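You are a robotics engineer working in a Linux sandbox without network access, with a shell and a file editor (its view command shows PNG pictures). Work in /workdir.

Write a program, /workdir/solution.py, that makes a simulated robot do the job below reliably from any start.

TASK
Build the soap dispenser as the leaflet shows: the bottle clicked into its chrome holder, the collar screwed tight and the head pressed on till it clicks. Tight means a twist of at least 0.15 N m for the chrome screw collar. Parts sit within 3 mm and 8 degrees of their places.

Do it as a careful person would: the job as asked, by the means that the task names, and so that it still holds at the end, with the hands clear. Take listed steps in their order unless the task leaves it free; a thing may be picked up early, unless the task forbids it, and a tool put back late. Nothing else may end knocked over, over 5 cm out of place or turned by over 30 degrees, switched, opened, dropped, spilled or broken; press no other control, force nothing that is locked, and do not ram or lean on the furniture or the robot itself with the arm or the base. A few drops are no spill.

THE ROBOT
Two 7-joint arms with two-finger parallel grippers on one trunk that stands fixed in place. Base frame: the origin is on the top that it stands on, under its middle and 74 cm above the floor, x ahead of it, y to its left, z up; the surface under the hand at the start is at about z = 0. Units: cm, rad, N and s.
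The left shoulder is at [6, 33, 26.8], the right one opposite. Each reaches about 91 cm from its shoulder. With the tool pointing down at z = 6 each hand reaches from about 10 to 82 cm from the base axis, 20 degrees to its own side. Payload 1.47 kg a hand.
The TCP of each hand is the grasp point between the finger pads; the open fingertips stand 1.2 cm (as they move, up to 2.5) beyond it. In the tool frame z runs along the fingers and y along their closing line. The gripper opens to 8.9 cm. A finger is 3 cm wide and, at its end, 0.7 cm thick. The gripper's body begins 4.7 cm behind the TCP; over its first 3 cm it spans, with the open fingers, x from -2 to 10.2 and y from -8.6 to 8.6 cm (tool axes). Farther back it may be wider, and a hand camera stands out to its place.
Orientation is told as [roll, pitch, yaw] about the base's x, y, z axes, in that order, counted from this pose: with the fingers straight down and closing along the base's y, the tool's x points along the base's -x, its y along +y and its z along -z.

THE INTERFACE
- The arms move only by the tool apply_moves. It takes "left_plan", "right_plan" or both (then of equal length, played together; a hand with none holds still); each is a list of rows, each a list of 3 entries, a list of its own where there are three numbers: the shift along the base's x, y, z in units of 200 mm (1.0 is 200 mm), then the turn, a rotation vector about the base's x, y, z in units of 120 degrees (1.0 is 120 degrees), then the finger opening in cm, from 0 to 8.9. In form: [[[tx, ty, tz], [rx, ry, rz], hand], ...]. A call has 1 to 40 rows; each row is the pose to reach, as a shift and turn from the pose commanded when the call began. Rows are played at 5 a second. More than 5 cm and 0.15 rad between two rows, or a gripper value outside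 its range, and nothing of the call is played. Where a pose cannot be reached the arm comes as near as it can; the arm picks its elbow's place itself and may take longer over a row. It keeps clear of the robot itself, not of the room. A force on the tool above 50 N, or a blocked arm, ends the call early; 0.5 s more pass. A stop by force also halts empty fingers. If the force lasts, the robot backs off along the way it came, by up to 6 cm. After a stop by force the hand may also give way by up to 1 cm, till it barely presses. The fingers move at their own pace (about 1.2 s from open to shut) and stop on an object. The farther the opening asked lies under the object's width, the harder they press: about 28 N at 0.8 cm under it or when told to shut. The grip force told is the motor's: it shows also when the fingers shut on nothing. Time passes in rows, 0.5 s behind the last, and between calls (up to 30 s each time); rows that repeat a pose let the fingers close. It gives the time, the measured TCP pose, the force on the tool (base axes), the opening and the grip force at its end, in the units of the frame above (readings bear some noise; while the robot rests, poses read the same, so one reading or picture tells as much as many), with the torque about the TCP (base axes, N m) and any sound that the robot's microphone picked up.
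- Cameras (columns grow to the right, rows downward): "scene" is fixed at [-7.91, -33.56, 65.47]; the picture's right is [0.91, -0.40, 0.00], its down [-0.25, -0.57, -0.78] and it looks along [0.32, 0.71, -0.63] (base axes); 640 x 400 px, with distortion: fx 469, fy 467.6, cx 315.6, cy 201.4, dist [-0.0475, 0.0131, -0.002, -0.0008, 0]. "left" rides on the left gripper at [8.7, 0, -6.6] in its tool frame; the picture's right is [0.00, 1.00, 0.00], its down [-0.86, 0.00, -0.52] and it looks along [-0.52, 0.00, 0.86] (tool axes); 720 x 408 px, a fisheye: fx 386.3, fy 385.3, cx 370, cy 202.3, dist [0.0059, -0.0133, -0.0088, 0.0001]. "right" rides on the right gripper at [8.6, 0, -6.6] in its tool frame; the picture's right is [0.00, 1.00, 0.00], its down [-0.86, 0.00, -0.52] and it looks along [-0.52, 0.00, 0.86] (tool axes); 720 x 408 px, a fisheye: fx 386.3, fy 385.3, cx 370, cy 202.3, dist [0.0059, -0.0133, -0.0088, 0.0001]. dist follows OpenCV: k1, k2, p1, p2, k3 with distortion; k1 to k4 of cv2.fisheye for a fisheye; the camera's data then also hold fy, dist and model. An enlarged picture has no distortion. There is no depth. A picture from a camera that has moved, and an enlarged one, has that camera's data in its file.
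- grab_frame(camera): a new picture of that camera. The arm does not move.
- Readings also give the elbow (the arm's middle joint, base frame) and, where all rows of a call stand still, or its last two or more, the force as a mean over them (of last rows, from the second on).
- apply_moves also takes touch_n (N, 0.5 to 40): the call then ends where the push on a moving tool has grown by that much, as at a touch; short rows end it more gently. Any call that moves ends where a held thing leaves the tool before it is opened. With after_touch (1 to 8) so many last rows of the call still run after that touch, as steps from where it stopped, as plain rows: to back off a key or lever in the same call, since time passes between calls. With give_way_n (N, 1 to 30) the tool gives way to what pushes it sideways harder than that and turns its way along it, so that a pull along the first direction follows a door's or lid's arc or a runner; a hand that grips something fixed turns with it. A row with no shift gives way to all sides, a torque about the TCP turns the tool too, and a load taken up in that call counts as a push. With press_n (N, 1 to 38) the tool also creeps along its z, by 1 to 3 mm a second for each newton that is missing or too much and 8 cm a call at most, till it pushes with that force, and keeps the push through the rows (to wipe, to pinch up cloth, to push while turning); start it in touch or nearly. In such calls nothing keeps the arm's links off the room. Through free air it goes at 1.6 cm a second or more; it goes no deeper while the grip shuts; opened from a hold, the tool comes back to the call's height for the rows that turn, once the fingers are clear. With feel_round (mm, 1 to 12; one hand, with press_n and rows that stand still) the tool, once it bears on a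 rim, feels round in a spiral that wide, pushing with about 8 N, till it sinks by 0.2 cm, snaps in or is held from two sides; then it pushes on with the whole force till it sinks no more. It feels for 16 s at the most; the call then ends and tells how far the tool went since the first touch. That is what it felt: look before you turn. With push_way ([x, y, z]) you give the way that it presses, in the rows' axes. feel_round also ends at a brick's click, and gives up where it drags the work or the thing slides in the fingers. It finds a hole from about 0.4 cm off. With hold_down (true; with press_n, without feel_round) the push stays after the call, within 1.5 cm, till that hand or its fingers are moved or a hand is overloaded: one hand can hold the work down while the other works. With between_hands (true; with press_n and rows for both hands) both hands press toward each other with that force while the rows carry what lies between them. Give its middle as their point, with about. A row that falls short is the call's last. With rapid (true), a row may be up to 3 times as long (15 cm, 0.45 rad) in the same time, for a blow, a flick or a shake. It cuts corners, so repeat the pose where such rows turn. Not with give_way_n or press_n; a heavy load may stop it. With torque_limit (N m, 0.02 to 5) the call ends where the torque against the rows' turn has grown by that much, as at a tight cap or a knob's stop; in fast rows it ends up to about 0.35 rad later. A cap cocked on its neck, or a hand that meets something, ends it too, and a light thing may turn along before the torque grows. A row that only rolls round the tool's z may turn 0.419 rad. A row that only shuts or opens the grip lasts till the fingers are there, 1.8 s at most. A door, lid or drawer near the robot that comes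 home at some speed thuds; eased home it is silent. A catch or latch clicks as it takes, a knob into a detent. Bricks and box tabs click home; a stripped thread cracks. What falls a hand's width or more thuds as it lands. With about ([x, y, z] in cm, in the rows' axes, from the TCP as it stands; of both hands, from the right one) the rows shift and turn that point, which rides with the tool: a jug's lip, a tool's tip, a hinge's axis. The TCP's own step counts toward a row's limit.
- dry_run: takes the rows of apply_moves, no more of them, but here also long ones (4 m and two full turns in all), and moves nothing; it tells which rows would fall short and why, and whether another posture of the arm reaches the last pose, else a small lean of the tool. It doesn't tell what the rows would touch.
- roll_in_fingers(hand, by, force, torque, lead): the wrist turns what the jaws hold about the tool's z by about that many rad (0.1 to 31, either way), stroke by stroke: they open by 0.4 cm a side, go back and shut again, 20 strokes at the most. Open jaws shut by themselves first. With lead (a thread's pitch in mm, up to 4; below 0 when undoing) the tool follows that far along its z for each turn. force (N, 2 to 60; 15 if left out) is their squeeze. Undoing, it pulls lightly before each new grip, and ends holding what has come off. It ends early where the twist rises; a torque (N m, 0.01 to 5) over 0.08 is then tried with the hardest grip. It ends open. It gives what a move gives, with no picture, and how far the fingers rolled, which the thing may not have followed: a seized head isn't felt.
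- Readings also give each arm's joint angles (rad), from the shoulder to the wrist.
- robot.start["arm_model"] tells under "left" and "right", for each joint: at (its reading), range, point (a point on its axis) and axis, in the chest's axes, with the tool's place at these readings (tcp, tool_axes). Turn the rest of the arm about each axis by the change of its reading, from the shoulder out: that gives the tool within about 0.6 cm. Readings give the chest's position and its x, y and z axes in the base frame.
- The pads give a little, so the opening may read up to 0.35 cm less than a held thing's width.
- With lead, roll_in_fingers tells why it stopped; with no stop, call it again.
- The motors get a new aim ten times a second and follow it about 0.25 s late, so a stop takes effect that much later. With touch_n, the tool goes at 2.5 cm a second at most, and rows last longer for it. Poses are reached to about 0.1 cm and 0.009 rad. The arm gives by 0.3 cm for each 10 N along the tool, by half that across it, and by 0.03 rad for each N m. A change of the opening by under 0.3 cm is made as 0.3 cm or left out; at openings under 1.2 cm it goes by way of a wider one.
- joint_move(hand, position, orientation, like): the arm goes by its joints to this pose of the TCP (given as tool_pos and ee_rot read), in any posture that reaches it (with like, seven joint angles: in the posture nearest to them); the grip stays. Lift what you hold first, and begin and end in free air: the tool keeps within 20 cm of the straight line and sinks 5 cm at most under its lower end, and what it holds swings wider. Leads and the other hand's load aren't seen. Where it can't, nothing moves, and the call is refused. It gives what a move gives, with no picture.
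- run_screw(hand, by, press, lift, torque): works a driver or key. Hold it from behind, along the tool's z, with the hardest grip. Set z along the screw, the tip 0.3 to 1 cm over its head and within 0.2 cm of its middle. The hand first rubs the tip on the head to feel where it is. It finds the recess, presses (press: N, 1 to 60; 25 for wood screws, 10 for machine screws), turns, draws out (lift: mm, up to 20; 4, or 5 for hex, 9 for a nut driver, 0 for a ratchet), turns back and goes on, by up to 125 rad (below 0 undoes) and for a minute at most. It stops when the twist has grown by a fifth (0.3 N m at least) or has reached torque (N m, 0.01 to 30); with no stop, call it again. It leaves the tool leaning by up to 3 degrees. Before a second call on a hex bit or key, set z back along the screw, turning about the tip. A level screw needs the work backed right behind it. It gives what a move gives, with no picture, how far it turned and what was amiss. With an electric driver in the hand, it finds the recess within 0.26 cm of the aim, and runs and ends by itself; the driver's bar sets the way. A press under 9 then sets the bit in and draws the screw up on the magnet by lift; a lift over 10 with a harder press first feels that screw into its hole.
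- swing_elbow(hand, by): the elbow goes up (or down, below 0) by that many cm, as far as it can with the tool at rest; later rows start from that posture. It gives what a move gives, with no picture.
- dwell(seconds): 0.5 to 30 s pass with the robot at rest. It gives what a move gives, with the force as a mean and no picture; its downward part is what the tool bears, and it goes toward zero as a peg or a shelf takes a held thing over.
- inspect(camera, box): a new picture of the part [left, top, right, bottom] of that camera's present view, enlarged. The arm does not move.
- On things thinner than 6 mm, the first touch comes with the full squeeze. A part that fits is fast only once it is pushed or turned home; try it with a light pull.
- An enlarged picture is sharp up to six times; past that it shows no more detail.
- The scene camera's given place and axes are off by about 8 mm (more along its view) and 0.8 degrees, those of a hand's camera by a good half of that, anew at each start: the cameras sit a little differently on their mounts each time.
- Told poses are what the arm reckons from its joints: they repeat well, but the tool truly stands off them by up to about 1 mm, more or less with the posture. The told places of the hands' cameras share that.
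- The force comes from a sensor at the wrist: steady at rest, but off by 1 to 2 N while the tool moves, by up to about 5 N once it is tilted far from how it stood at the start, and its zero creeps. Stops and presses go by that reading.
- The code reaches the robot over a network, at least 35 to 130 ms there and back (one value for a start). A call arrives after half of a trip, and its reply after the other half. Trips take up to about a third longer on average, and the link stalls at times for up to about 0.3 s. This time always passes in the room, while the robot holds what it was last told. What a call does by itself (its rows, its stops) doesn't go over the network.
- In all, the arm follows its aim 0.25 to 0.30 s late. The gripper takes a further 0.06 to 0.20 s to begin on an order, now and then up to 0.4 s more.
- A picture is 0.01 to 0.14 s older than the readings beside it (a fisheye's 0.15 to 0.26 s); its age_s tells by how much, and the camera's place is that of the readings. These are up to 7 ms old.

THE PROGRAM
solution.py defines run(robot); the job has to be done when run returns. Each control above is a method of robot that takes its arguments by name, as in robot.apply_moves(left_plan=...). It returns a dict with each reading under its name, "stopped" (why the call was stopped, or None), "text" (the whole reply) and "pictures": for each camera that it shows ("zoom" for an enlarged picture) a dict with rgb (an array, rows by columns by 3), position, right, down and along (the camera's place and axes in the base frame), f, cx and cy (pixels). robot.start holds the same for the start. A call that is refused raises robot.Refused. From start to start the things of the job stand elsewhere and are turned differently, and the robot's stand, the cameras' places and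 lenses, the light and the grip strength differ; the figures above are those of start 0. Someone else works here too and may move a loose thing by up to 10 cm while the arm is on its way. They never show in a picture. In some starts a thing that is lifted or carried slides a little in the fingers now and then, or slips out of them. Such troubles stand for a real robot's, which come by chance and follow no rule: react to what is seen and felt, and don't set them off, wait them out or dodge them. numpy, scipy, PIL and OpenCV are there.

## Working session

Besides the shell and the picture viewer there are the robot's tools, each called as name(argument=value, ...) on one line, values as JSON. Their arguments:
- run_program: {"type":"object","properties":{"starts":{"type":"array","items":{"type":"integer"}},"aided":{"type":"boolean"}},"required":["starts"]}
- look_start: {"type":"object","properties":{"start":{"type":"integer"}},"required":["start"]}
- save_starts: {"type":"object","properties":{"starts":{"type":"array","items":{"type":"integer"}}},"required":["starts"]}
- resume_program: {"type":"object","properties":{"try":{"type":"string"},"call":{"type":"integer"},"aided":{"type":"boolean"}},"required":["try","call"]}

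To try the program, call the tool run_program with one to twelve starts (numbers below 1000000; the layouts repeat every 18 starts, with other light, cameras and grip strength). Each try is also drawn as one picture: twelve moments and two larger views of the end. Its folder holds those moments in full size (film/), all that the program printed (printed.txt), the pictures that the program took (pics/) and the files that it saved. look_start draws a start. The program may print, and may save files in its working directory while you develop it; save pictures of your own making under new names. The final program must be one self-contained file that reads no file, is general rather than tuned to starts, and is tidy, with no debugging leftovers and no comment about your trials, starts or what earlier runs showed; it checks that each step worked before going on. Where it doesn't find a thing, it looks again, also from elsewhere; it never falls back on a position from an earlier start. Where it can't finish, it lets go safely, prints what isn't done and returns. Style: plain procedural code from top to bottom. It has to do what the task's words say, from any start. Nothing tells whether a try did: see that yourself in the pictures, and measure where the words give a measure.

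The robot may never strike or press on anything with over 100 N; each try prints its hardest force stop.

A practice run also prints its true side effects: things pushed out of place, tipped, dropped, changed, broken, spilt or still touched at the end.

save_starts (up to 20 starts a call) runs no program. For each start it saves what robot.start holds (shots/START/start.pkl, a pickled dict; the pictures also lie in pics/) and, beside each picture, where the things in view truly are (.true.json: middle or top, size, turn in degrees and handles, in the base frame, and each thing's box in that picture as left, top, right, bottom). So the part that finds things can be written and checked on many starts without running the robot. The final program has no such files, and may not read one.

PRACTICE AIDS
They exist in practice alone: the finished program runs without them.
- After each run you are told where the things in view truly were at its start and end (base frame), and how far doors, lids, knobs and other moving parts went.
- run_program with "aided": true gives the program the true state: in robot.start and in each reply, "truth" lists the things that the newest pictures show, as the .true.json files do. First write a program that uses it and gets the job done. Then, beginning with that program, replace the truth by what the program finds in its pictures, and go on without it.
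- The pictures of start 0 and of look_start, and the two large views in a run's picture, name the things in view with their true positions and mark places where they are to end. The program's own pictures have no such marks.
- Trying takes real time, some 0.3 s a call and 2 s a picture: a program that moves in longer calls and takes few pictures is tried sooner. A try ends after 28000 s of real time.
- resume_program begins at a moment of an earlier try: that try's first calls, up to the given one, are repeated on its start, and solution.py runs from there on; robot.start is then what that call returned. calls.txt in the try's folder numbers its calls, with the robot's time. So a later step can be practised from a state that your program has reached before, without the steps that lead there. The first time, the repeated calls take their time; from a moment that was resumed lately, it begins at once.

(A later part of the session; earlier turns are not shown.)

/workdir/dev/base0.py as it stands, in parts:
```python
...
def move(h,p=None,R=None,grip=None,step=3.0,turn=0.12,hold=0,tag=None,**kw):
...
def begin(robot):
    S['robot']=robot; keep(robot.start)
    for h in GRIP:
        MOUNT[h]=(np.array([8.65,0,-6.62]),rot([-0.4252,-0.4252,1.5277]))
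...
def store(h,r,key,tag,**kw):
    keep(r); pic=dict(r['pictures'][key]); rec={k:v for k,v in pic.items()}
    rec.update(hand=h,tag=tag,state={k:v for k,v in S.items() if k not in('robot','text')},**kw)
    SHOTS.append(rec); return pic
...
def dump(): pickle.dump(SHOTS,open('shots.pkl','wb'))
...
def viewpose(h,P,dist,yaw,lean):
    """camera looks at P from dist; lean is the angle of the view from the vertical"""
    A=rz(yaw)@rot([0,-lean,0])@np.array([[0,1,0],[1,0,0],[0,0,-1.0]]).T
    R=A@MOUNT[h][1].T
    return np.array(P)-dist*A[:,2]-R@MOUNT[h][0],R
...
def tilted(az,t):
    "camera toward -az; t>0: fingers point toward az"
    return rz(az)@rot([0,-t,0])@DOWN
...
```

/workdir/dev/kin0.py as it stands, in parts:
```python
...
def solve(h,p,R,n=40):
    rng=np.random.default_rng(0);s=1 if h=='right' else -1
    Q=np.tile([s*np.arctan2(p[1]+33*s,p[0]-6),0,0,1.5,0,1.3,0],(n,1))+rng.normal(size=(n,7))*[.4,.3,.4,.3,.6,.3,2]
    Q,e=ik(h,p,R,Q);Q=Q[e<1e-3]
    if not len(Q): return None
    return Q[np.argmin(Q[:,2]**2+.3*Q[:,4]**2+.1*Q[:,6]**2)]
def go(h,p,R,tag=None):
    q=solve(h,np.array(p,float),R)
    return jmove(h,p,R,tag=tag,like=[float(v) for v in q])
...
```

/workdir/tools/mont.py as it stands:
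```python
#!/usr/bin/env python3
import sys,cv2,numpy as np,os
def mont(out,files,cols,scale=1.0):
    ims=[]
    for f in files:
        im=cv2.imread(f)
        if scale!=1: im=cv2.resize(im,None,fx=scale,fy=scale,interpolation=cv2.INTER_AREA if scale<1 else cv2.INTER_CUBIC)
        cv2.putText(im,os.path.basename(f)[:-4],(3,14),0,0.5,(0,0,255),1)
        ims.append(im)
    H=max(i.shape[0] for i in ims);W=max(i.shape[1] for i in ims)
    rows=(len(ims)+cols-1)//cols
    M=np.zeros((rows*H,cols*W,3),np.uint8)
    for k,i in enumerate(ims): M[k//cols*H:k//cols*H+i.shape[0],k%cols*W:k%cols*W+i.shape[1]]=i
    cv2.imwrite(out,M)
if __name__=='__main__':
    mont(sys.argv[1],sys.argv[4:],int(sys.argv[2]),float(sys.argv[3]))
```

View /workdir/pics/m.png

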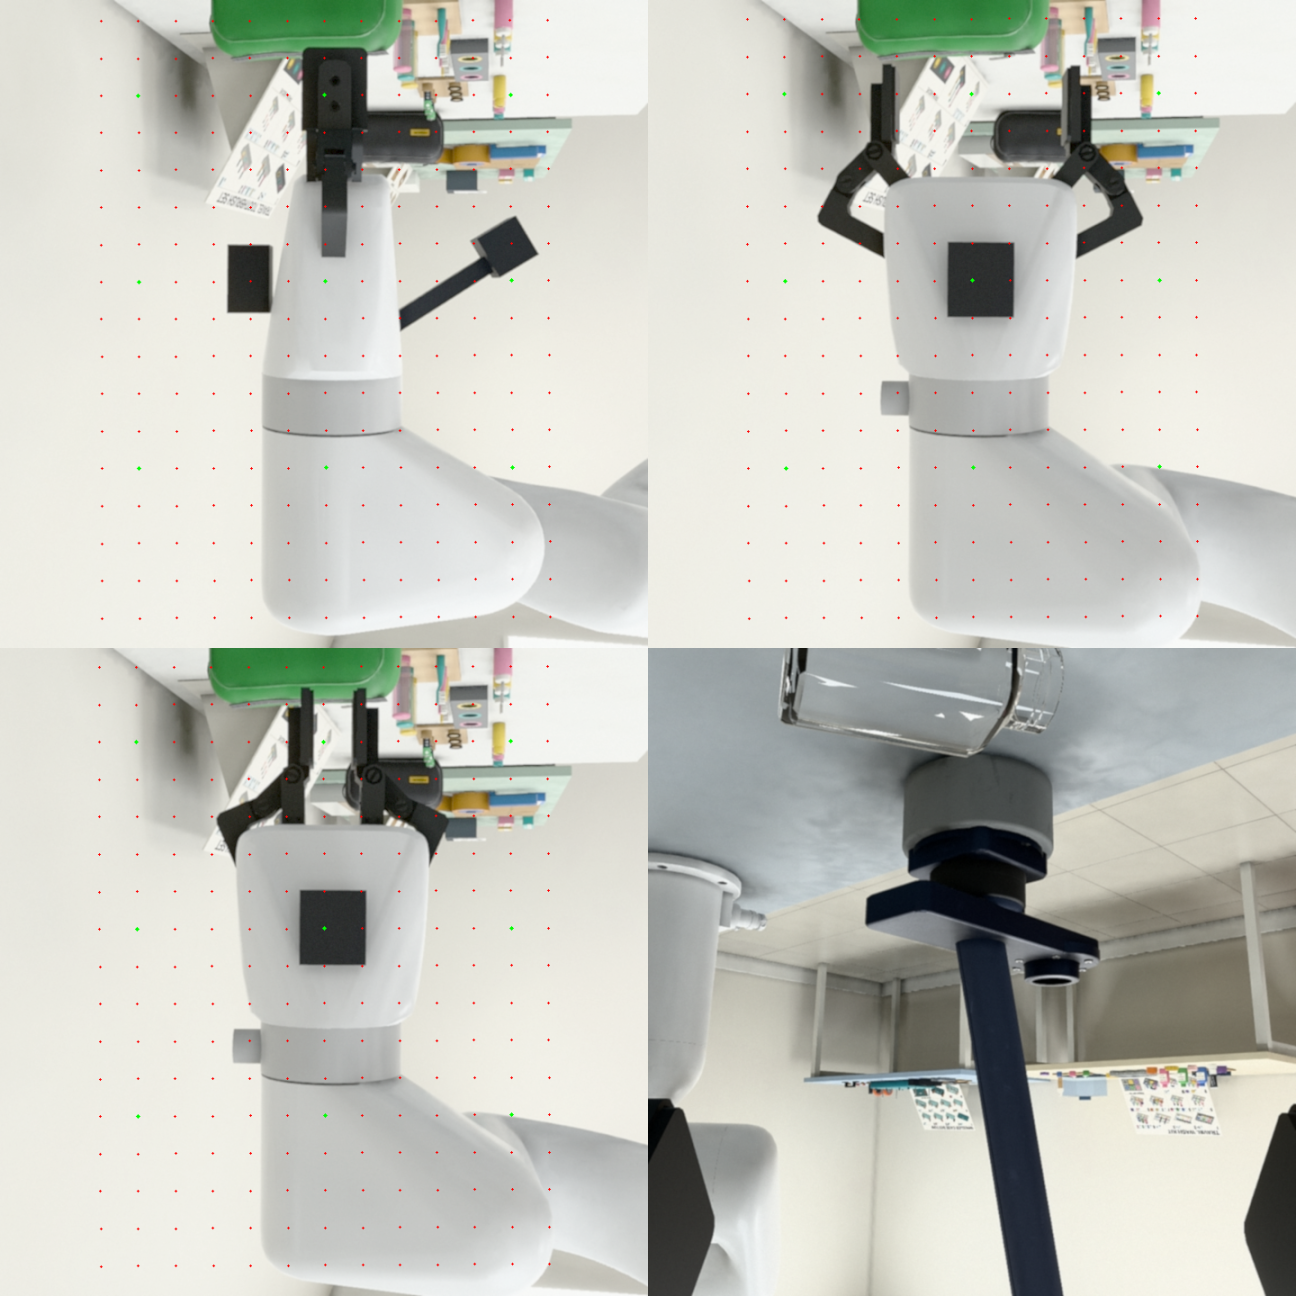

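```bash
cd /workdir; cat > dev/e11.py <<'EOF'
def run(robot):
    begin(robot)
    def shot(h,box,tag): store(h,robot.inspect(camera=h,box=box),'zoom',tag,box=box)
    side={'left':1,'right':-1}
    def park(h): go(h,[26,45*side[h],45],tilted(np.pi+0.55*side[h],0))
    todo=['left','right','left']
    done=set()
    for h in todo:
        if h in done: continue
        try: park(h); done.add(h)
        except robot.Refused as e: print('park',h,e)
    for h in side:
        s=side[h]
        for k,(x,y) in enumerate(((27,46),(33,26),(27,7))):
            best=[]
            for yaw in (90,180,270,0):
                p,R=viewpose(h,[x,y*s,0],52,np.radians(yaw),0.0)
                if abs((p-25*R[:,2])[1])>50: continue
                q=solve(h,p,R,12)
                if q is not None: best.append((q[2]**2+.3*q[4]**2+.1*q[6]**2+q[1]**2*.3,yaw,p,R))
            for c,yaw,p,R in sorted(best,key=lambda b:b[0]):
                try: go(h,p,R); break
                except robot.Refused as e: print(h,k,yaw,e)
            shot(h,[166,0,574,408],'survey')
            if k!=1: shot(h,[0,0,720,408],'wide')
        for o in (4.5,1.8):
            move(h,grip=o); shot(h,[250,168,490,408],'fingers')
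        move(h,grip=8.9); park(h)
    pickle.dump(robot.start,open('start.pkl','wb'))
    dump()
EOF
cat dev/base0.py dev/kin0.py dev/e11.py > solution.py
```

```text
(no output)
```

run_program(starts=[0,1,2,3,4,5,6,7,8], aided=true)

```text
start 0: the program ran to its end; ended at 35 s after 30 calls; force stops 0; side effects: none; picture: runs/028_start0/film.png
truly, at the start (base frame, cm): blue neck seal middle [28.0, 31.1, 0.5], turned 54.0 degrees; white pump chamber middle [9.2, 17.7, 1.0], turned -171.0 degrees; steel valve ball middle [14.3, 2.6, 2.5], turned -77.0 degrees; steel pump spring middle [15.4, 9.9, 1.3], turned 132.0 degrees; green pump piston middle [19.4, 0.9, 4.2], turned -77.0 degrees; frosted square bottle middle [22.3, 41.1, 2.9], turned 3.0 degrees; chrome screw collar middle [33.1, 46.6, 1.7], turned 88.0 degrees; chrome pump head middle [29.2, 18.4, 1.4], turned -174.0 degrees; leaflet middle [48.9, 21.9, 13.3], turned -96.0 degrees; wash bag middle [38.5, 74.1, 6.3], turned -6.0 degrees; pump parts board middle [18.3, -3.6, 4.4], turned -77.0 degrees; wash bag middle [38.4, -31.8, 6.3], turned 6.0 degrees
truly, at the end (base frame, cm): blue neck seal middle [28.0, 31.1, 0.5], turned 54.0 degrees; white pump chamber middle [9.2, 17.7, 1.0], turned -171.0 degrees; steel valve ball middle [14.3, 2.6, 2.5], turned -77.0 degrees; steel pump spring middle [15.4, 9.9, 1.3], turned 132.0 degrees; green pump piston middle [19.4, 0.9, 4.2], turned -77.0 degrees; frosted square bottle middle [22.3, 41.1, 2.9], turned 3.0 degrees; chrome screw collar middle [33.1, 46.6, 1.7], turned 88.0 degrees; chrome pump head middle [29.2, 18.4, 1.4], turned -174.0 degrees; wash bag middle [38.4, -31.8, 6.3], turned 6.0 degrees

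start 1: the program ran to its end; ended at 37 s after 30 calls; force stops 0; side effects: none; picture: runs/028_start1/film.png
truly, at the start (base frame, cm): blue neck seal middle [41.7, 24.3, 0.5], turned -21.0 degrees; white pump chamber middle [31.0, 20.4, 2.6], turned -128.0 degrees; steel valve ball middle [15.4, 11.0, 2.5], turned -82.0 degrees; steel pump spring middle [23.5, 14.4, 0.8], turned 106.0 degrees; green pump piston middle [20.4, 8.9, 4.2], turned -82.0 degrees; frosted square bottle middle [39.2, 37.9, 2.9], turned -94.0 degrees; chrome screw collar middle [38.8, 15.5, 1.7], turned 153.0 degrees; chrome pump head middle [30.5, 6.9, 1.4], turned -51.0 degrees; leaflet middle [60.2, 15.4, 13.3], turned -95.0 degrees; wash bag middle [48.5, 74.1, 6.3], turned -6.0 degrees; pump parts board middle [18.8, 4.4, 4.4], turned -82.0 degrees; wash bag middle [48.4, -31.8, 6.3], turned 6.0 degrees
truly, at the end (base frame, cm): blue neck seal middle [41.7, 24.3, 0.5], turned -21.0 degrees; white pump chamber middle [31.0, 20.4, 2.6], turned -128.0 degrees; steel valve ball middle [15.4, 11.0, 2.5], turned -82.0 degrees; steel pump spring middle [23.5, 14.4, 0.8], turned 106.0 degrees; green pump piston middle [20.4, 8.9, 4.2], turned -82.0 degrees; frosted square bottle middle [39.2, 37.9, 2.9], turned -94.0 degrees; chrome screw collar middle [38.8, 15.5, 1.7], turned 153.0 degrees; chrome pump head middle [30.5, 6.9, 1.4], turned -51.0 degrees

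start 2: the program ran to its end; ended at 35 s after 30 calls; force stops 0; side effects: none; picture: runs/028_start2/film.png
truly, at the start (base frame, cm): blue neck seal middle [31.8, 38.0, 0.5], turned 35.0 degrees; white pump chamber middle [31.3, 16.8, 1.0], turned -66.0 degrees; steel valve ball middle [18.3, 3.8, 2.5], turned -110.0 degrees; steel pump spring middle [13.3, -11.2, 2.1], turned -146.0 degrees; green pump piston middle [21.6, -0.5, 4.2], turned -110.0 degrees; frosted square bottle middle [25.9, 56.6, 2.9], turned 61.0 degrees; chrome screw collar middle [4.7, 18.1, 1.7], turned 142.0 degrees; chrome pump head middle [13.7, 14.1, 1.4], turned -136.0 degrees; wash bag middle [38.5, 74.1, 6.3], turned -6.0 degrees; leaflet middle [50.6, 27.2, 13.3], turned -91.0 degrees; pump parts board middle [18.1, -3.6, 4.4], turned -110.0 degrees; wash bag middle [38.4, -31.8, 6.3], turned 6.0 degrees
truly, at the end (base frame, cm): blue neck seal middle [31.8, 38.0, 0.5], turned 35.0 degrees; white pump chamber middle [31.3, 16.8, 1.0], turned -66.0 degrees; steel valve ball middle [18.3, 3.8, 2.5], turned -110.0 degrees; steel pump spring middle [13.3, -11.2, 2.1], turned -146.0 degrees; green pump piston middle [21.6, -0.5, 4.2], turned -110.0 degrees; frosted square bottle middle [25.9, 56.6, 2.9], turned 61.0 degrees; chrome screw collar middle [4.7, 18.1, 1.7], turned 142.0 degrees; chrome pump head middle [13.7, 14.1, 1.4], turned -136.0 degrees; wash bag middle [38.4, -31.8, 6.3], turned 6.0 degrees

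start 3: the program ran to its end; ended at 35 s after 30 calls; force stops 0; side effects: none; picture: runs/028_start3/film.png
truly, at the start (base frame, cm): blue neck seal middle [33.0, -8.3, 0.5], turned -1.0 degrees; white pump chamber middle [23.4, -11.7, 0.9], turned 47.0 degrees; steel valve ball middle [18.0, -37.7, 2.5], turned -62.0 degrees; steel pump spring middle [19.7, -2.8, 1.3], turned -49.0 degrees; green pump piston middle [23.4, -38.0, 4.2], turned -62.0 degrees; frosted square bottle middle [35.6, -21.7, 2.9], turned -60.0 degrees; chrome screw collar middle [29.7, 18.6, 1.7], turned 14.0 degrees; chrome pump head middle [28.4, -30.5, 1.4], turned -88.0 degrees; leaflet middle [55.0, -15.1, 13.3], turned -90.0 degrees; pump parts board middle [23.4, -42.8, 4.4], turned -62.0 degrees; wash bag middle [38.4, -71.8, 6.3], turned 6.0 degrees; wash bag middle [38.5, 34.1, 6.3], turned -6.0 degrees
truly, at the end (base frame, cm): blue neck seal middle [33.0, -8.3, 0.5], turned -1.0 degrees; white pump chamber middle [23.4, -11.7, 0.9], turned 47.0 degrees; steel valve ball middle [18.0, -37.7, 2.5], turned -62.0 degrees; steel pump spring middle [19.7, -2.8, 1.3], turned -49.0 degrees; green pump piston middle [23.4, -38.0, 4.2], turned -62.0 degrees; frosted square bottle middle [35.6, -21.7, 2.9], turned -60.0 degrees; chrome screw collar middle [29.7, 18.6, 1.7], turned 14.0 degrees; chrome pump head middle [28.4, -30.5, 1.4], turned -88.0 degrees; wash bag middle [38.5, 34.1, 6.3], turned -6.0 degrees; pump parts board middle [23.4, -42.8, 4.4], turned -62.0 degrees

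start 4: the program ran to its end; ended at 35 s after 30 calls; force stops 0; side effects: none; picture: runs/028_start4/film.png
truly, at the start (base frame, cm): blue neck seal middle [35.9, -28.2, 0.5], turned 27.0 degrees; white pump chamber middle [19.0, -30.0, 1.0], turned -124.0 degrees; steel valve ball middle [19.9, -41.4, 2.5], turned -100.0 degrees; steel pump spring middle [21.8, -14.9, 1.3], turned 75.0 degrees; green pump piston middle [23.9, -45.0, 4.2], turned -100.0 degrees; frosted square bottle middle [14.3, 1.9, 2.9], turned -70.0 degrees; chrome screw collar middle [15.2, -16.4, 1.7], turned 111.0 degrees; chrome pump head middle [38.6, -20.3, 1.4], turned -161.0 degrees; leaflet middle [55.3, -13.9, 13.3], turned -84.0 degrees; pump parts board middle [21.0, -48.7, 4.4], turned -100.0 degrees; wash bag middle [43.4, -76.8, 6.3], turned 6.0 degrees; wash bag middle [43.5, 29.1, 6.3], turned -6.0 degrees
truly, at the end (base frame, cm): blue neck seal middle [35.9, -28.2, 0.5], turned 27.0 degrees; white pump chamber middle [19.0, -30.0, 1.0], turned -124.0 degrees; steel valve ball middle [19.9, -41.4, 2.5], turned -100.0 degrees; steel pump spring middle [21.8, -14.9, 1.3], turned 75.0 degrees; green pump piston middle [23.9, -45.0, 4.2], turned -100.0 degrees; frosted square bottle middle [14.3, 1.9, 2.9], turned -70.0 degrees; chrome screw collar middle [15.2, -16.4, 1.7], turned 111.0 degrees; chrome pump head middle [38.6, -20.3, 1.4], turned -161.0 degrees; pump parts board middle [21.0, -48.7, 4.4], turned -100.0 degrees

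start 5: the program ran to its end; ended at 37 s after 30 calls; force stops 0; side effects: none; picture: runs/028_start5/film.png
truly, at the start (base frame, cm): blue neck seal middle [37.1, 13.6, 0.5], turned -9.0 degrees; white pump chamber middle [26.4, 3.2, 1.3], turned -42.0 degrees; steel valve ball middle [17.9, -1.1, 2.5], turned -94.0 degrees; steel pump spring middle [26.5, 11.0, 1.3], turned 81.0 degrees; green pump piston middle [22.3, -4.2, 4.2], turned -94.0 degrees; frosted square bottle middle [29.2, 21.5, 2.9], turned 145.0 degrees; chrome screw collar middle [20.7, 32.1, 1.7], turned 86.0 degrees; chrome pump head middle [7.7, -23.0, 1.4], turned 70.0 degrees; leaflet middle [53.3, 13.8, 13.3], turned -85.0 degrees; pump parts board middle [19.8, -8.2, 4.4], turned -94.0 degrees; wash bag middle [38.5, 64.1, 6.3], turned -6.0 degrees
truly, at the end (base frame, cm): blue neck seal middle [37.1, 13.6, 0.5], turned -9.0 degrees; white pump chamber middle [26.4, 3.2, 1.3], turned -42.0 degrees; steel valve ball middle [17.9, -1.1, 2.5], turned -94.0 degrees; steel pump spring middle [26.5, 11.0, 1.3], turned 81.0 degrees; green pump piston middle [22.3, -4.2, 4.2], turned -94.0 degrees; frosted square bottle middle [29.2, 21.5, 2.9], turned 145.0 degrees; chrome screw collar middle [20.7, 32.1, 1.7], turned 86.0 degrees; chrome pump head middle [7.7, -23.0, 1.4], turned 70.0 degrees; wash bag middle [38.4, -41.8, 6.3], turned 6.0 degrees

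start 6: the program ran to its end; ended at 36 s after 30 calls; force stops 0; side effects: none; picture: runs/028_start6/film.png
truly, at the start (base frame, cm): blue neck seal middle [28.2, -0.1, 0.5], turned -139.0 degrees; white pump chamber middle [41.0, -41.2, 1.0], turned -145.0 degrees; steel valve ball middle [17.4, -21.8, 2.5], turned -83.0 degrees; steel pump spring middle [27.0, -46.1, 1.3], turned 43.0 degrees; green pump piston middle [22.3, -24.0, 4.2], turned -83.0 degrees; frosted square bottle middle [12.4, 10.8, 2.9], turned -42.0 degrees; chrome screw collar middle [27.2, 8.2, 1.7], turned -31.0 degrees; chrome pump head middle [12.6, -2.3, 1.4], turned -66.0 degrees; leaflet middle [50.5, -1.6, 13.3], turned -90.0 degrees; wash bag middle [38.4, -61.8, 6.3], turned 6.0 degrees; pump parts board middle [20.6, -28.4, 4.4], turned -83.0 degrees
truly, at the end (base frame, cm): blue neck seal middle [28.2, -0.1, 0.5], turned -139.0 degrees; white pump chamber middle [41.0, -41.2, 1.0], turned -145.0 degrees; steel valve ball middle [17.4, -21.8, 2.5], turned -83.0 degrees; steel pump spring middle [27.0, -46.1, 1.3], turned 43.0 degrees; green pump piston middle [22.3, -24.0, 4.2], turned -83.0 degrees; frosted square bottle middle [12.4, 10.8, 2.9], turned -42.0 degrees; chrome screw collar middle [27.2, 8.2, 1.7], turned -31.0 degrees; chrome pump head middle [12.6, -2.3, 1.4], turned -66.0 degrees; wash bag middle [38.5, 44.1, 6.3], turned -6.0 degrees; wash bag middle [38.4, -61.8, 6.3], turned 6.0 degrees

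start 7: the program ran to its end; ended at 35 s after 30 calls; force stops 0; side effects: none; picture: runs/028_start7/film.png
truly, at the start (base frame, cm): blue neck seal middle [38.4, 14.5, 0.5], turned -30.0 degrees; white pump chamber middle [23.8, 0.7, 1.0], turned 109.0 degrees; steel valve ball middle [10.6, -7.5, 2.5], turned -50.0 degrees; steel pump spring middle [8.0, 4.1, 1.3], turned -145.0 degrees; green pump piston middle [16.0, -6.7, 4.2], turned -50.0 degrees; frosted square bottle middle [31.5, 30.8, 2.9], turned -162.0 degrees; chrome screw collar middle [15.9, 22.0, 1.7], turned 84.0 degrees; chrome pump head middle [28.2, 16.6, 1.4], turned -13.0 degrees; leaflet middle [54.6, 10.8, 13.3], turned -93.0 degrees; pump parts board middle [16.9, -11.4, 4.4], turned -50.0 degrees
truly, at the end (base frame, cm): blue neck seal middle [38.4, 14.5, 0.5], turned -30.0 degrees; white pump chamber middle [23.8, 0.7, 1.0], turned 109.0 degrees; steel valve ball middle [10.6, -7.5, 2.5], turned -50.0 degrees; steel pump spring middle [8.0, 4.1, 1.3], turned -145.0 degrees; green pump piston middle [16.0, -6.7, 4.2], turned -50.0 degrees; frosted square bottle middle [31.5, 30.8, 2.9], turned -162.0 degrees; chrome screw collar middle [15.9, 22.0, 1.7], turned 84.0 degrees; chrome pump head middle [28.2, 16.6, 1.4], turned -13.0 degrees; wash bag middle [38.4, -41.8, 6.3], turned 6.0 degrees

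start 8: the program ran to its end; ended at 37 s after 30 calls; force stops 0; side effects: none; picture: runs/028_start8/film.png
truly, at the start (base frame, cm): blue neck seal middle [44.1, 52.1, 0.5], turned 139.0 degrees; white pump chamber middle [19.7, 5.4, 1.0], turned -92.0 degrees; steel valve ball middle [38.6, 19.7, 2.5], turned -95.0 degrees; steel pump spring middle [13.4, 21.5, 1.3], turned 176.0 degrees; green pump piston middle [42.9, 16.6, 4.2], turned -95.0 degrees; frosted square bottle middle [33.7, 35.0, 2.9], turned 59.0 degrees; chrome screw collar middle [46.7, 33.1, 1.7], turned -178.0 degrees; chrome pump head middle [46.7, -10.3, 1.4], turned -4.0 degrees; pump parts board middle [40.4, 12.6, 4.4], turned -95.0 degrees; leaflet middle [63.6, 22.7, 13.3], turned -96.0 degrees; wash bag middle [48.5, 74.1, 6.3], turned -6.0 degrees; wash bag middle [48.4, -31.8, 6.3], turned 6.0 degrees
truly, at the end (base frame, cm): blue neck seal middle [44.1, 52.1, 0.5], turned 139.0 degrees; white pump chamber middle [19.7, 5.4, 1.0], turned -92.0 degrees; steel valve ball middle [38.6, 19.7, 2.5], turned -95.0 degrees; steel pump spring middle [13.4, 21.5, 1.3], turned 176.0 degrees; green pump piston middle [42.9, 16.6, 4.2], turned -95.0 degrees; frosted square bottle middle [33.7, 35.0, 2.9], turned 59.0 degrees; chrome screw collar middle [46.7, 33.1, 1.7], turned -178.0 degrees; chrome pump head middle [46.7, -10.3, 1.4], turned -4.0 degrees
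```

```bash
cd /workdir; df -h . | tail -1; python tools/mont.py pics/m.png 5 0.42 $(ls runs/*_start1/pics/*zoom.png | head -15)
```

```text
/dev/vda        252G  2.3G   79G   3% /
```

View /workdir/pics/m.png

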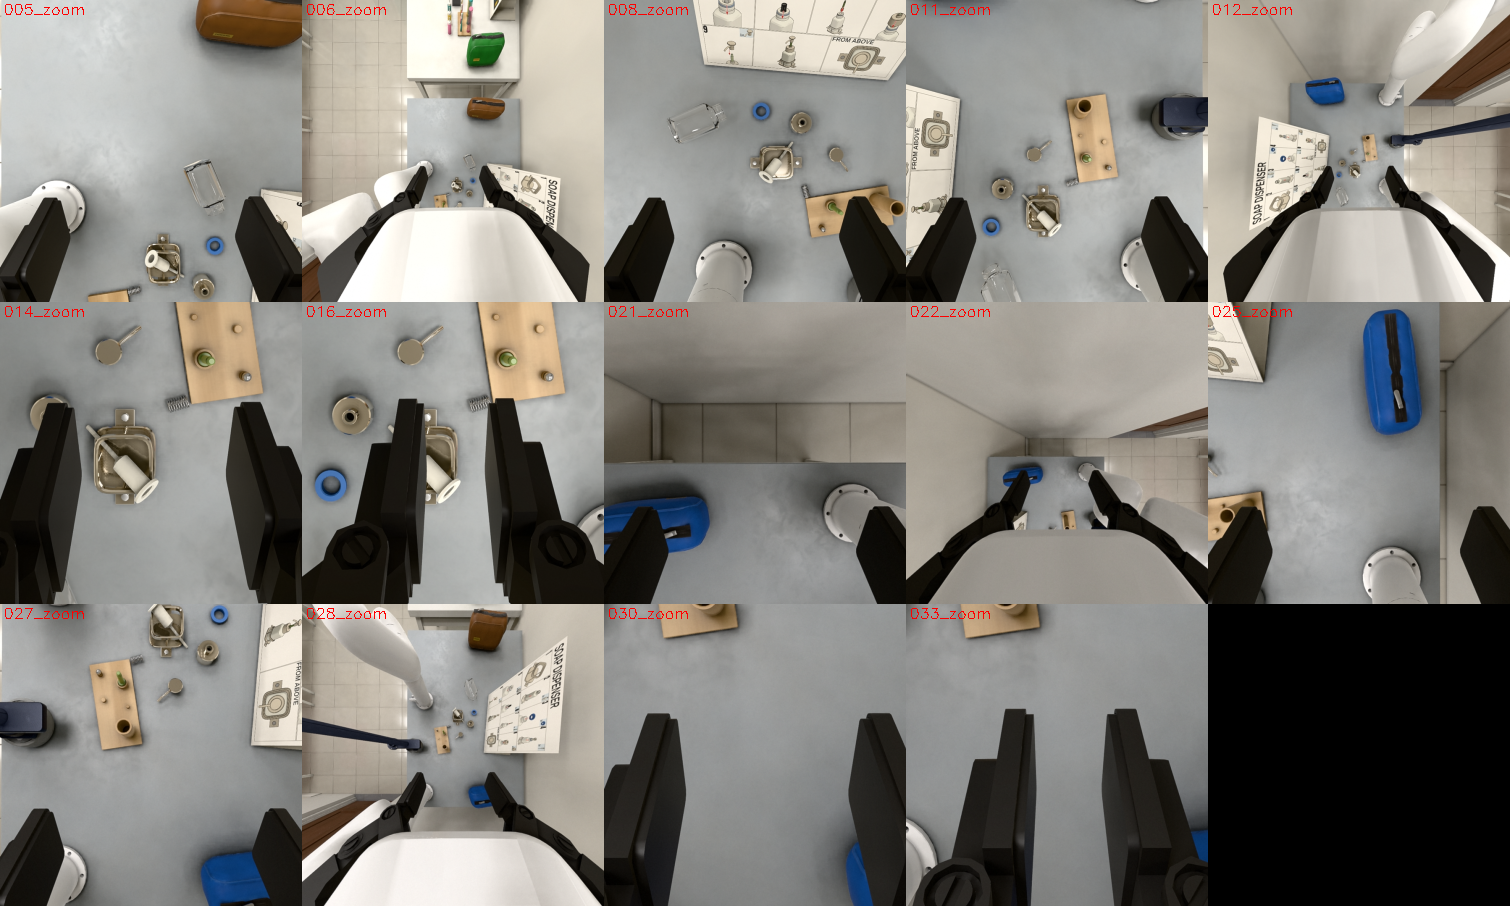

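run_program(starts=[9,10,11,12,13,14,15,16,17], aided=true)

```text
start 9: the program ran to its end; ended at 37 s after 30 calls; force stops 0; side effects: none; picture: runs/029_start9/film.png
truly, at the start (base frame, cm): blue neck seal middle [14.2, 56.7, 0.5], turned -112.0 degrees; white pump chamber middle [17.1, 31.0, 1.0], turned 153.0 degrees; steel valve ball middle [20.3, 10.5, 2.5], turned -123.0 degrees; steel pump spring middle [19.5, 3.5, 2.1], turned -19.0 degrees; green pump piston middle [22.6, 5.6, 4.2], turned -123.0 degrees; frosted square bottle middle [30.2, 36.0, 2.9], turned -97.0 degrees; chrome screw collar middle [43.3, 52.3, 1.7], turned -100.0 degrees; chrome pump head middle [12.4, 20.2, 1.4], turned 45.0 degrees; leaflet middle [54.1, 15.4, 13.3], turned -86.0 degrees; wash bag middle [43.4, -26.8, 6.3], turned 6.0 degrees; pump parts board middle [18.5, 3.3, 4.4], turned -123.0 degrees
truly, at the end (base frame, cm): blue neck seal middle [14.2, 56.7, 0.5], turned -112.0 degrees; white pump chamber middle [17.1, 31.0, 1.0], turned 153.0 degrees; steel valve ball middle [20.3, 10.5, 2.5], turned -123.0 degrees; steel pump spring middle [19.5, 3.5, 2.1], turned -19.0 degrees; green pump piston middle [22.6, 5.6, 4.2], turned -123.0 degrees; frosted square bottle middle [30.2, 36.0, 2.9], turned -97.0 degrees; chrome screw collar middle [43.3, 52.3, 1.7], turned -100.0 degrees; chrome pump head middle [12.4, 20.2, 1.4], turned 45.0 degrees

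start 10: the program ran to its end; ended at 37 s after 30 calls; force stops 0; side effects: none; picture: runs/029_start10/film.png
truly, at the start (base frame, cm): blue neck seal middle [27.5, -8.0, 0.5], turned -19.0 degrees; white pump chamber middle [17.5, -37.8, 1.0], turned 165.0 degrees; steel valve ball middle [28.6, -31.3, 2.5], turned -95.0 degrees; steel pump spring middle [16.4, -18.7, 1.3], turned -139.0 degrees; green pump piston middle [32.9, -34.5, 4.2], turned -95.0 degrees; frosted square bottle middle [38.2, 12.0, 2.9], turned 57.0 degrees; chrome screw collar middle [24.4, 12.5, 1.7], turned -99.0 degrees; chrome pump head middle [42.1, -49.2, 1.4], turned 94.0 degrees; wash bag middle [48.4, -71.8, 6.3], turned 6.0 degrees; pump parts board middle [30.3, -38.5, 4.4], turned -95.0 degrees; leaflet middle [62.4, -32.0, 13.3], turned -99.0 degrees; wash bag middle [48.5, 34.1, 6.3], turned -6.0 degrees
truly, at the end (base frame, cm): blue neck seal middle [27.5, -8.0, 0.5], turned -19.0 degrees; white pump chamber middle [17.5, -37.8, 1.0], turned 165.0 degrees; steel valve ball middle [28.6, -31.3, 2.5], turned -95.0 degrees; steel pump spring middle [16.4, -18.7, 1.3], turned -139.0 degrees; green pump piston middle [32.9, -34.5, 4.2], turned -95.0 degrees; frosted square bottle middle [38.2, 12.0, 2.9], turned 57.0 degrees; chrome screw collar middle [24.4, 12.5, 1.7], turned -99.0 degrees; chrome pump head middle [42.1, -49.2, 1.4], turned 94.0 degrees; pump parts board middle [30.3, -38.5, 4.4], turned -95.0 degrees

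start 11: the program ran to its end; ended at 35 s after 30 calls; force stops 0; side effects: none; picture: runs/029_start11/film.png
truly, at the start (base frame, cm): blue neck seal middle [21.4, 2.4, 0.5], turned -105.0 degrees; white pump chamber middle [30.4, -20.2, 0.9], turned -156.0 degrees; steel valve ball middle [20.2, -23.3, 2.5], turned -92.0 degrees; steel pump spring middle [5.1, -17.7, 1.3], turned -22.0 degrees; green pump piston middle [24.7, -26.3, 4.2], turned -92.0 degrees; frosted square bottle middle [10.7, -6.4, 2.9], turned -119.0 degrees; chrome screw collar middle [27.7, 10.5, 1.7], turned 28.0 degrees; chrome pump head middle [18.8, -15.7, 1.4], turned 85.0 degrees; leaflet middle [53.4, -3.3, 13.3], turned -93.0 degrees; wash bag middle [38.4, -61.8, 6.3], turned 6.0 degrees; pump parts board middle [22.4, -30.4, 4.4], turned -92.0 degrees
truly, at the end (base frame, cm): blue neck seal middle [21.4, 2.4, 0.5], turned -105.0 degrees; white pump chamber middle [30.4, -20.2, 0.9], turned -156.0 degrees; steel valve ball middle [20.2, -23.3, 2.5], turned -92.0 degrees; steel pump spring middle [5.1, -17.7, 1.3], turned -22.0 degrees; green pump piston middle [24.7, -26.3, 4.2], turned -92.0 degrees; frosted square bottle middle [10.7, -6.4, 2.9], turned -119.0 degrees; chrome screw collar middle [27.7, 10.5, 1.7], turned 28.0 degrees; chrome pump head middle [18.8, -15.7, 1.4], turned 85.0 degrees; wash bag middle [38.5, 44.1, 6.3], turned -6.0 degrees; wash bag middle [38.4, -61.8, 6.3], turned 6.0 degrees

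start 12: the program ran to its end; ended at 36 s after 30 calls; force stops 0; side effects: none; picture: runs/029_start12/film.png
truly, at the start (base frame, cm): blue neck seal middle [9.8, 18.1, 0.5], turned -52.0 degrees; white pump chamber middle [31.2, -23.3, 1.0], turned -23.0 degrees; steel valve ball middle [16.2, -25.0, 2.5], turned -92.0 degrees; steel pump spring middle [19.8, -8.8, 1.8], turned 120.0 degrees; green pump piston middle [20.8, -27.9, 4.2], turned -92.0 degrees; frosted square bottle middle [14.8, 6.4, 2.9], turned 70.0 degrees; chrome screw collar middle [28.1, 12.8, 1.7], turned 114.0 degrees; chrome pump head middle [10.6, -8.5, 1.4], turned 130.0 degrees; leaflet middle [53.9, -19.0, 13.3], turned -84.0 degrees; pump parts board middle [18.4, -32.1, 4.4], turned -92.0 degrees; wash bag middle [38.4, -61.8, 6.3], turned 6.0 degrees
truly, at the end (base frame, cm): blue neck seal middle [9.8, 18.1, 0.5], turned -52.0 degrees; white pump chamber middle [31.2, -23.3, 1.0], turned -23.0 degrees; steel pump spring middle [19.8, -8.8, 1.8], turned 120.0 degrees; green pump piston middle [20.8, -27.9, 4.2], turned -92.0 degrees; frosted square bottle middle [14.8, 6.4, 2.9], turned 70.0 degrees; chrome screw collar middle [28.1, 12.8, 1.7], turned 114.0 degrees; chrome pump head middle [10.6, -8.5, 1.4], turned 130.0 degrees; wash bag middle [38.5, 44.1, 6.3], turned -6.0 degrees; wash bag middle [38.4, -61.8, 6.3], turned 6.0 degrees

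start 13: the program ran to its end; ended at 35 s after 30 calls; force stops 0; side effects: none; picture: runs/029_start13/film.png
truly, at the start (base frame, cm): blue neck seal middle [45.0, -19.1, 0.5], turned 166.0 degrees; white pump chamber middle [40.9, -53.8, 1.0], turned 88.0 degrees; steel valve ball middle [29.6, -32.0, 2.5], turned -90.0 degrees; steel pump spring middle [15.5, -16.1, 1.3], turned 60.0 degrees; green pump piston middle [34.2, -34.8, 4.2], turned -90.0 degrees; frosted square bottle middle [43.9, -32.4, 2.9], turned -80.0 degrees; chrome screw collar middle [37.5, 12.3, 1.7], turned 46.0 degrees; chrome pump head middle [20.0, -35.8, 1.4], turned -1.0 degrees; leaflet middle [63.2, -11.5, 13.3], turned -86.0 degrees; pump parts board middle [32.0, -39.0, 4.4], turned -90.0 degrees; wash bag middle [48.4, -71.8, 6.3], turned 6.0 degrees; wash bag middle [48.5, 34.1, 6.3], turned -6.0 degrees
truly, at the end (base frame, cm): blue neck seal middle [45.0, -19.1, 0.5], turned 166.0 degrees; white pump chamber middle [40.9, -53.8, 1.0], turned 88.0 degrees; steel valve ball middle [29.6, -32.0, 2.5], turned -90.0 degrees; steel pump spring middle [15.5, -16.1, 1.3], turned 60.0 degrees; green pump piston middle [34.2, -34.8, 4.2], turned -90.0 degrees; frosted square bottle middle [43.9, -32.4, 2.9], turned -80.0 degrees; chrome screw collar middle [37.5, 12.3, 1.7], turned 46.0 degrees; chrome pump head middle [20.0, -35.8, 1.4], turned -1.0 degrees; pump parts board middle [32.0, -39.0, 4.4], turned -90.0 degrees

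start 14: the program ran to its end; ended at 37 s after 30 calls; force stops 0; side effects: none; picture: runs/029_start14/film.png
truly, at the start (base frame, cm): blue neck seal middle [23.5, 15.3, 0.5], turned -152.0 degrees; white pump chamber middle [25.1, -21.5, 1.8], turned 24.0 degrees; steel valve ball middle [18.8, -13.2, 2.5], turned -57.0 degrees; steel pump spring middle [36.1, 12.9, 1.3], turned 99.0 degrees; green pump piston middle [24.2, -13.1, 4.2], turned -57.0 degrees; frosted square bottle middle [21.0, 24.0, 2.9], turned -23.0 degrees; chrome screw collar middle [31.0, 36.3, 1.7], turned -125.0 degrees; chrome pump head middle [40.0, 19.4, 1.4], turned 9.0 degrees; wash bag middle [43.5, 59.1, 6.3], turned -6.0 degrees; leaflet middle [58.0, 5.2, 13.3], turned -86.0 degrees; pump parts board middle [24.6, -17.8, 4.4], turned -57.0 degrees
truly, at the end (base frame, cm): blue neck seal middle [23.5, 15.3, 0.5], turned -152.0 degrees; white pump chamber middle [25.1, -21.5, 1.8], turned 24.0 degrees; steel valve ball middle [18.8, -13.2, 2.5], turned -57.0 degrees; steel pump spring middle [36.1, 12.9, 1.3], turned 99.0 degrees; green pump piston middle [24.2, -13.1, 4.2], turned -57.0 degrees; frosted square bottle middle [21.0, 24.0, 2.9], turned -23.0 degrees; chrome screw collar middle [31.0, 36.3, 1.7], turned -125.0 degrees; chrome pump head middle [40.0, 19.4, 1.4], turned 9.0 degrees; wash bag middle [43.4, -46.8, 6.3], turned 6.0 degrees; wash bag middle [43.5, 59.1, 6.3], turned -6.0 degrees

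start 15: the program ran to its end; ended at 35 s after 30 calls; force stops 0; side effects: none; picture: runs/029_start15/film.png
truly, at the start (base frame, cm): blue neck seal middle [30.5, -6.0, 0.5], turned -176.0 degrees; white pump chamber middle [49.7, -42.4, 1.0], turned -34.0 degrees; steel valve ball middle [27.6, -33.7, 2.5], turned -84.0 degrees; steel pump spring middle [15.8, -31.1, 1.3], turned -63.0 degrees; green pump piston middle [32.5, -35.9, 4.2], turned -84.0 degrees; frosted square bottle middle [14.6, -10.1, 2.9], turned -178.0 degrees; chrome screw collar middle [48.5, -11.2, 1.7], turned -8.0 degrees; chrome pump head middle [44.8, -25.7, 1.4], turned -121.0 degrees; leaflet middle [64.0, -8.2, 13.3], turned -86.0 degrees; wash bag middle [48.4, -71.8, 6.3], turned 6.0 degrees; pump parts board middle [30.8, -40.3, 4.4], turned -84.0 degrees
truly, at the end (base frame, cm): blue neck seal middle [30.5, -6.0, 0.5], turned -176.0 degrees; white pump chamber middle [49.7, -42.4, 1.0], turned -34.0 degrees; steel valve ball middle [27.6, -33.7, 2.5], turned -84.0 degrees; steel pump spring middle [15.8, -31.1, 1.3], turned -63.0 degrees; green pump piston middle [32.5, -35.9, 4.2], turned -84.0 degrees; frosted square bottle middle [14.6, -10.1, 2.9], turned -178.0 degrees; chrome screw collar middle [48.5, -11.2, 1.7], turned -8.0 degrees; chrome pump head middle [44.8, -25.7, 1.4], turned -121.0 degrees; pump parts board middle [30.8, -40.3, 4.4], turned -84.0 degrees

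start 16: the program ran to its end; ended at 35 s after 30 calls; force stops 0; side effects: none; picture: runs/029_start16/film.png
truly, at the start (base frame, cm): blue neck seal middle [29.7, 0.9, 0.5], turned 93.0 degrees; white pump chamber middle [22.3, 11.0, 1.0], turned -61.0 degrees; steel valve ball middle [17.4, -4.9, 2.5], turned -111.0 degrees; steel pump spring middle [35.9, -28.9, 1.3], turned 95.0 degrees; green pump piston middle [20.7, -9.2, 4.2], turned -111.0 degrees; frosted square bottle middle [17.6, 13.6, 2.9], turned 113.0 degrees; chrome screw collar middle [28.7, 31.0, 1.7], turned -38.0 degrees; chrome pump head middle [30.1, 10.2, 1.4], turned 170.0 degrees; leaflet middle [58.5, 1.0, 13.3], turned -89.0 degrees; pump parts board middle [17.2, -12.3, 4.4], turned -111.0 degrees; wash bag middle [43.5, 59.1, 6.3], turned -6.0 degrees
truly, at the end (base frame, cm): blue neck seal middle [29.7, 0.9, 0.5], turned 93.0 degrees; white pump chamber middle [22.3, 11.0, 1.0], turned -61.0 degrees; steel valve ball middle [17.4, -4.9, 2.5], turned -111.0 degrees; steel pump spring middle [35.9, -28.9, 1.3], turned 95.0 degrees; green pump piston middle [20.7, -9.2, 4.2], turned -111.0 degrees; frosted square bottle middle [17.6, 13.6, 2.9], turned 113.0 degrees; chrome screw collar middle [28.7, 31.0, 1.7], turned -38.0 degrees; chrome pump head middle [30.1, 10.2, 1.4], turned 170.0 degrees; wash bag middle [43.4, -46.8, 6.3], turned 6.0 degrees; wash bag middle [43.5, 59.1, 6.3], turned -6.0 degrees

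start 17: the program ran to its end; ended at 37 s after 30 calls; force stops 0; side effects: none; picture: runs/029_start17/film.png
truly, at the start (base frame, cm): blue neck seal middle [44.2, 13.5, 0.5], turned 166.0 degrees; white pump chamber middle [17.3, -7.3, 1.0], turned 5.0 degrees; steel valve ball middle [39.0, 2.4, 2.5], turned -90.0 degrees; steel pump spring middle [17.8, 8.2, 1.3], turned -69.0 degrees; green pump piston middle [43.6, -0.4, 4.2], turned -90.0 degrees; frosted square bottle middle [21.6, 21.9, 2.9], turned 53.0 degrees; chrome screw collar middle [20.4, 32.8, 1.7], turned 158.0 degrees; chrome pump head middle [38.3, 20.2, 1.4], turned -113.0 degrees; pump parts board middle [41.3, -4.6, 4.4], turned -90.0 degrees; leaflet middle [62.1, 13.2, 13.3], turned -85.0 degrees; wash bag middle [48.5, 64.1, 6.3], turned -6.0 degrees
truly, at the end (base frame, cm): blue neck seal middle [44.2, 13.5, 0.5], turned 166.0 degrees; white pump chamber middle [17.3, -7.3, 1.0], turned 5.0 degrees; steel valve ball middle [39.0, 2.4, 2.5], turned -90.0 degrees; steel pump spring middle [17.8, 8.2, 1.3], turned -69.0 degrees; green pump piston middle [43.6, -0.4, 4.2], turned -90.0 degrees; frosted square bottle middle [21.6, 21.9, 2.9], turned 53.0 degrees; chrome screw collar middle [20.4, 32.8, 1.7], turned 158.0 degrees; chrome pump head middle [38.3, 20.2, 1.4], turned -113.0 degrees; wash bag middle [48.4, -41.8, 6.3], turned 6.0 degrees
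```

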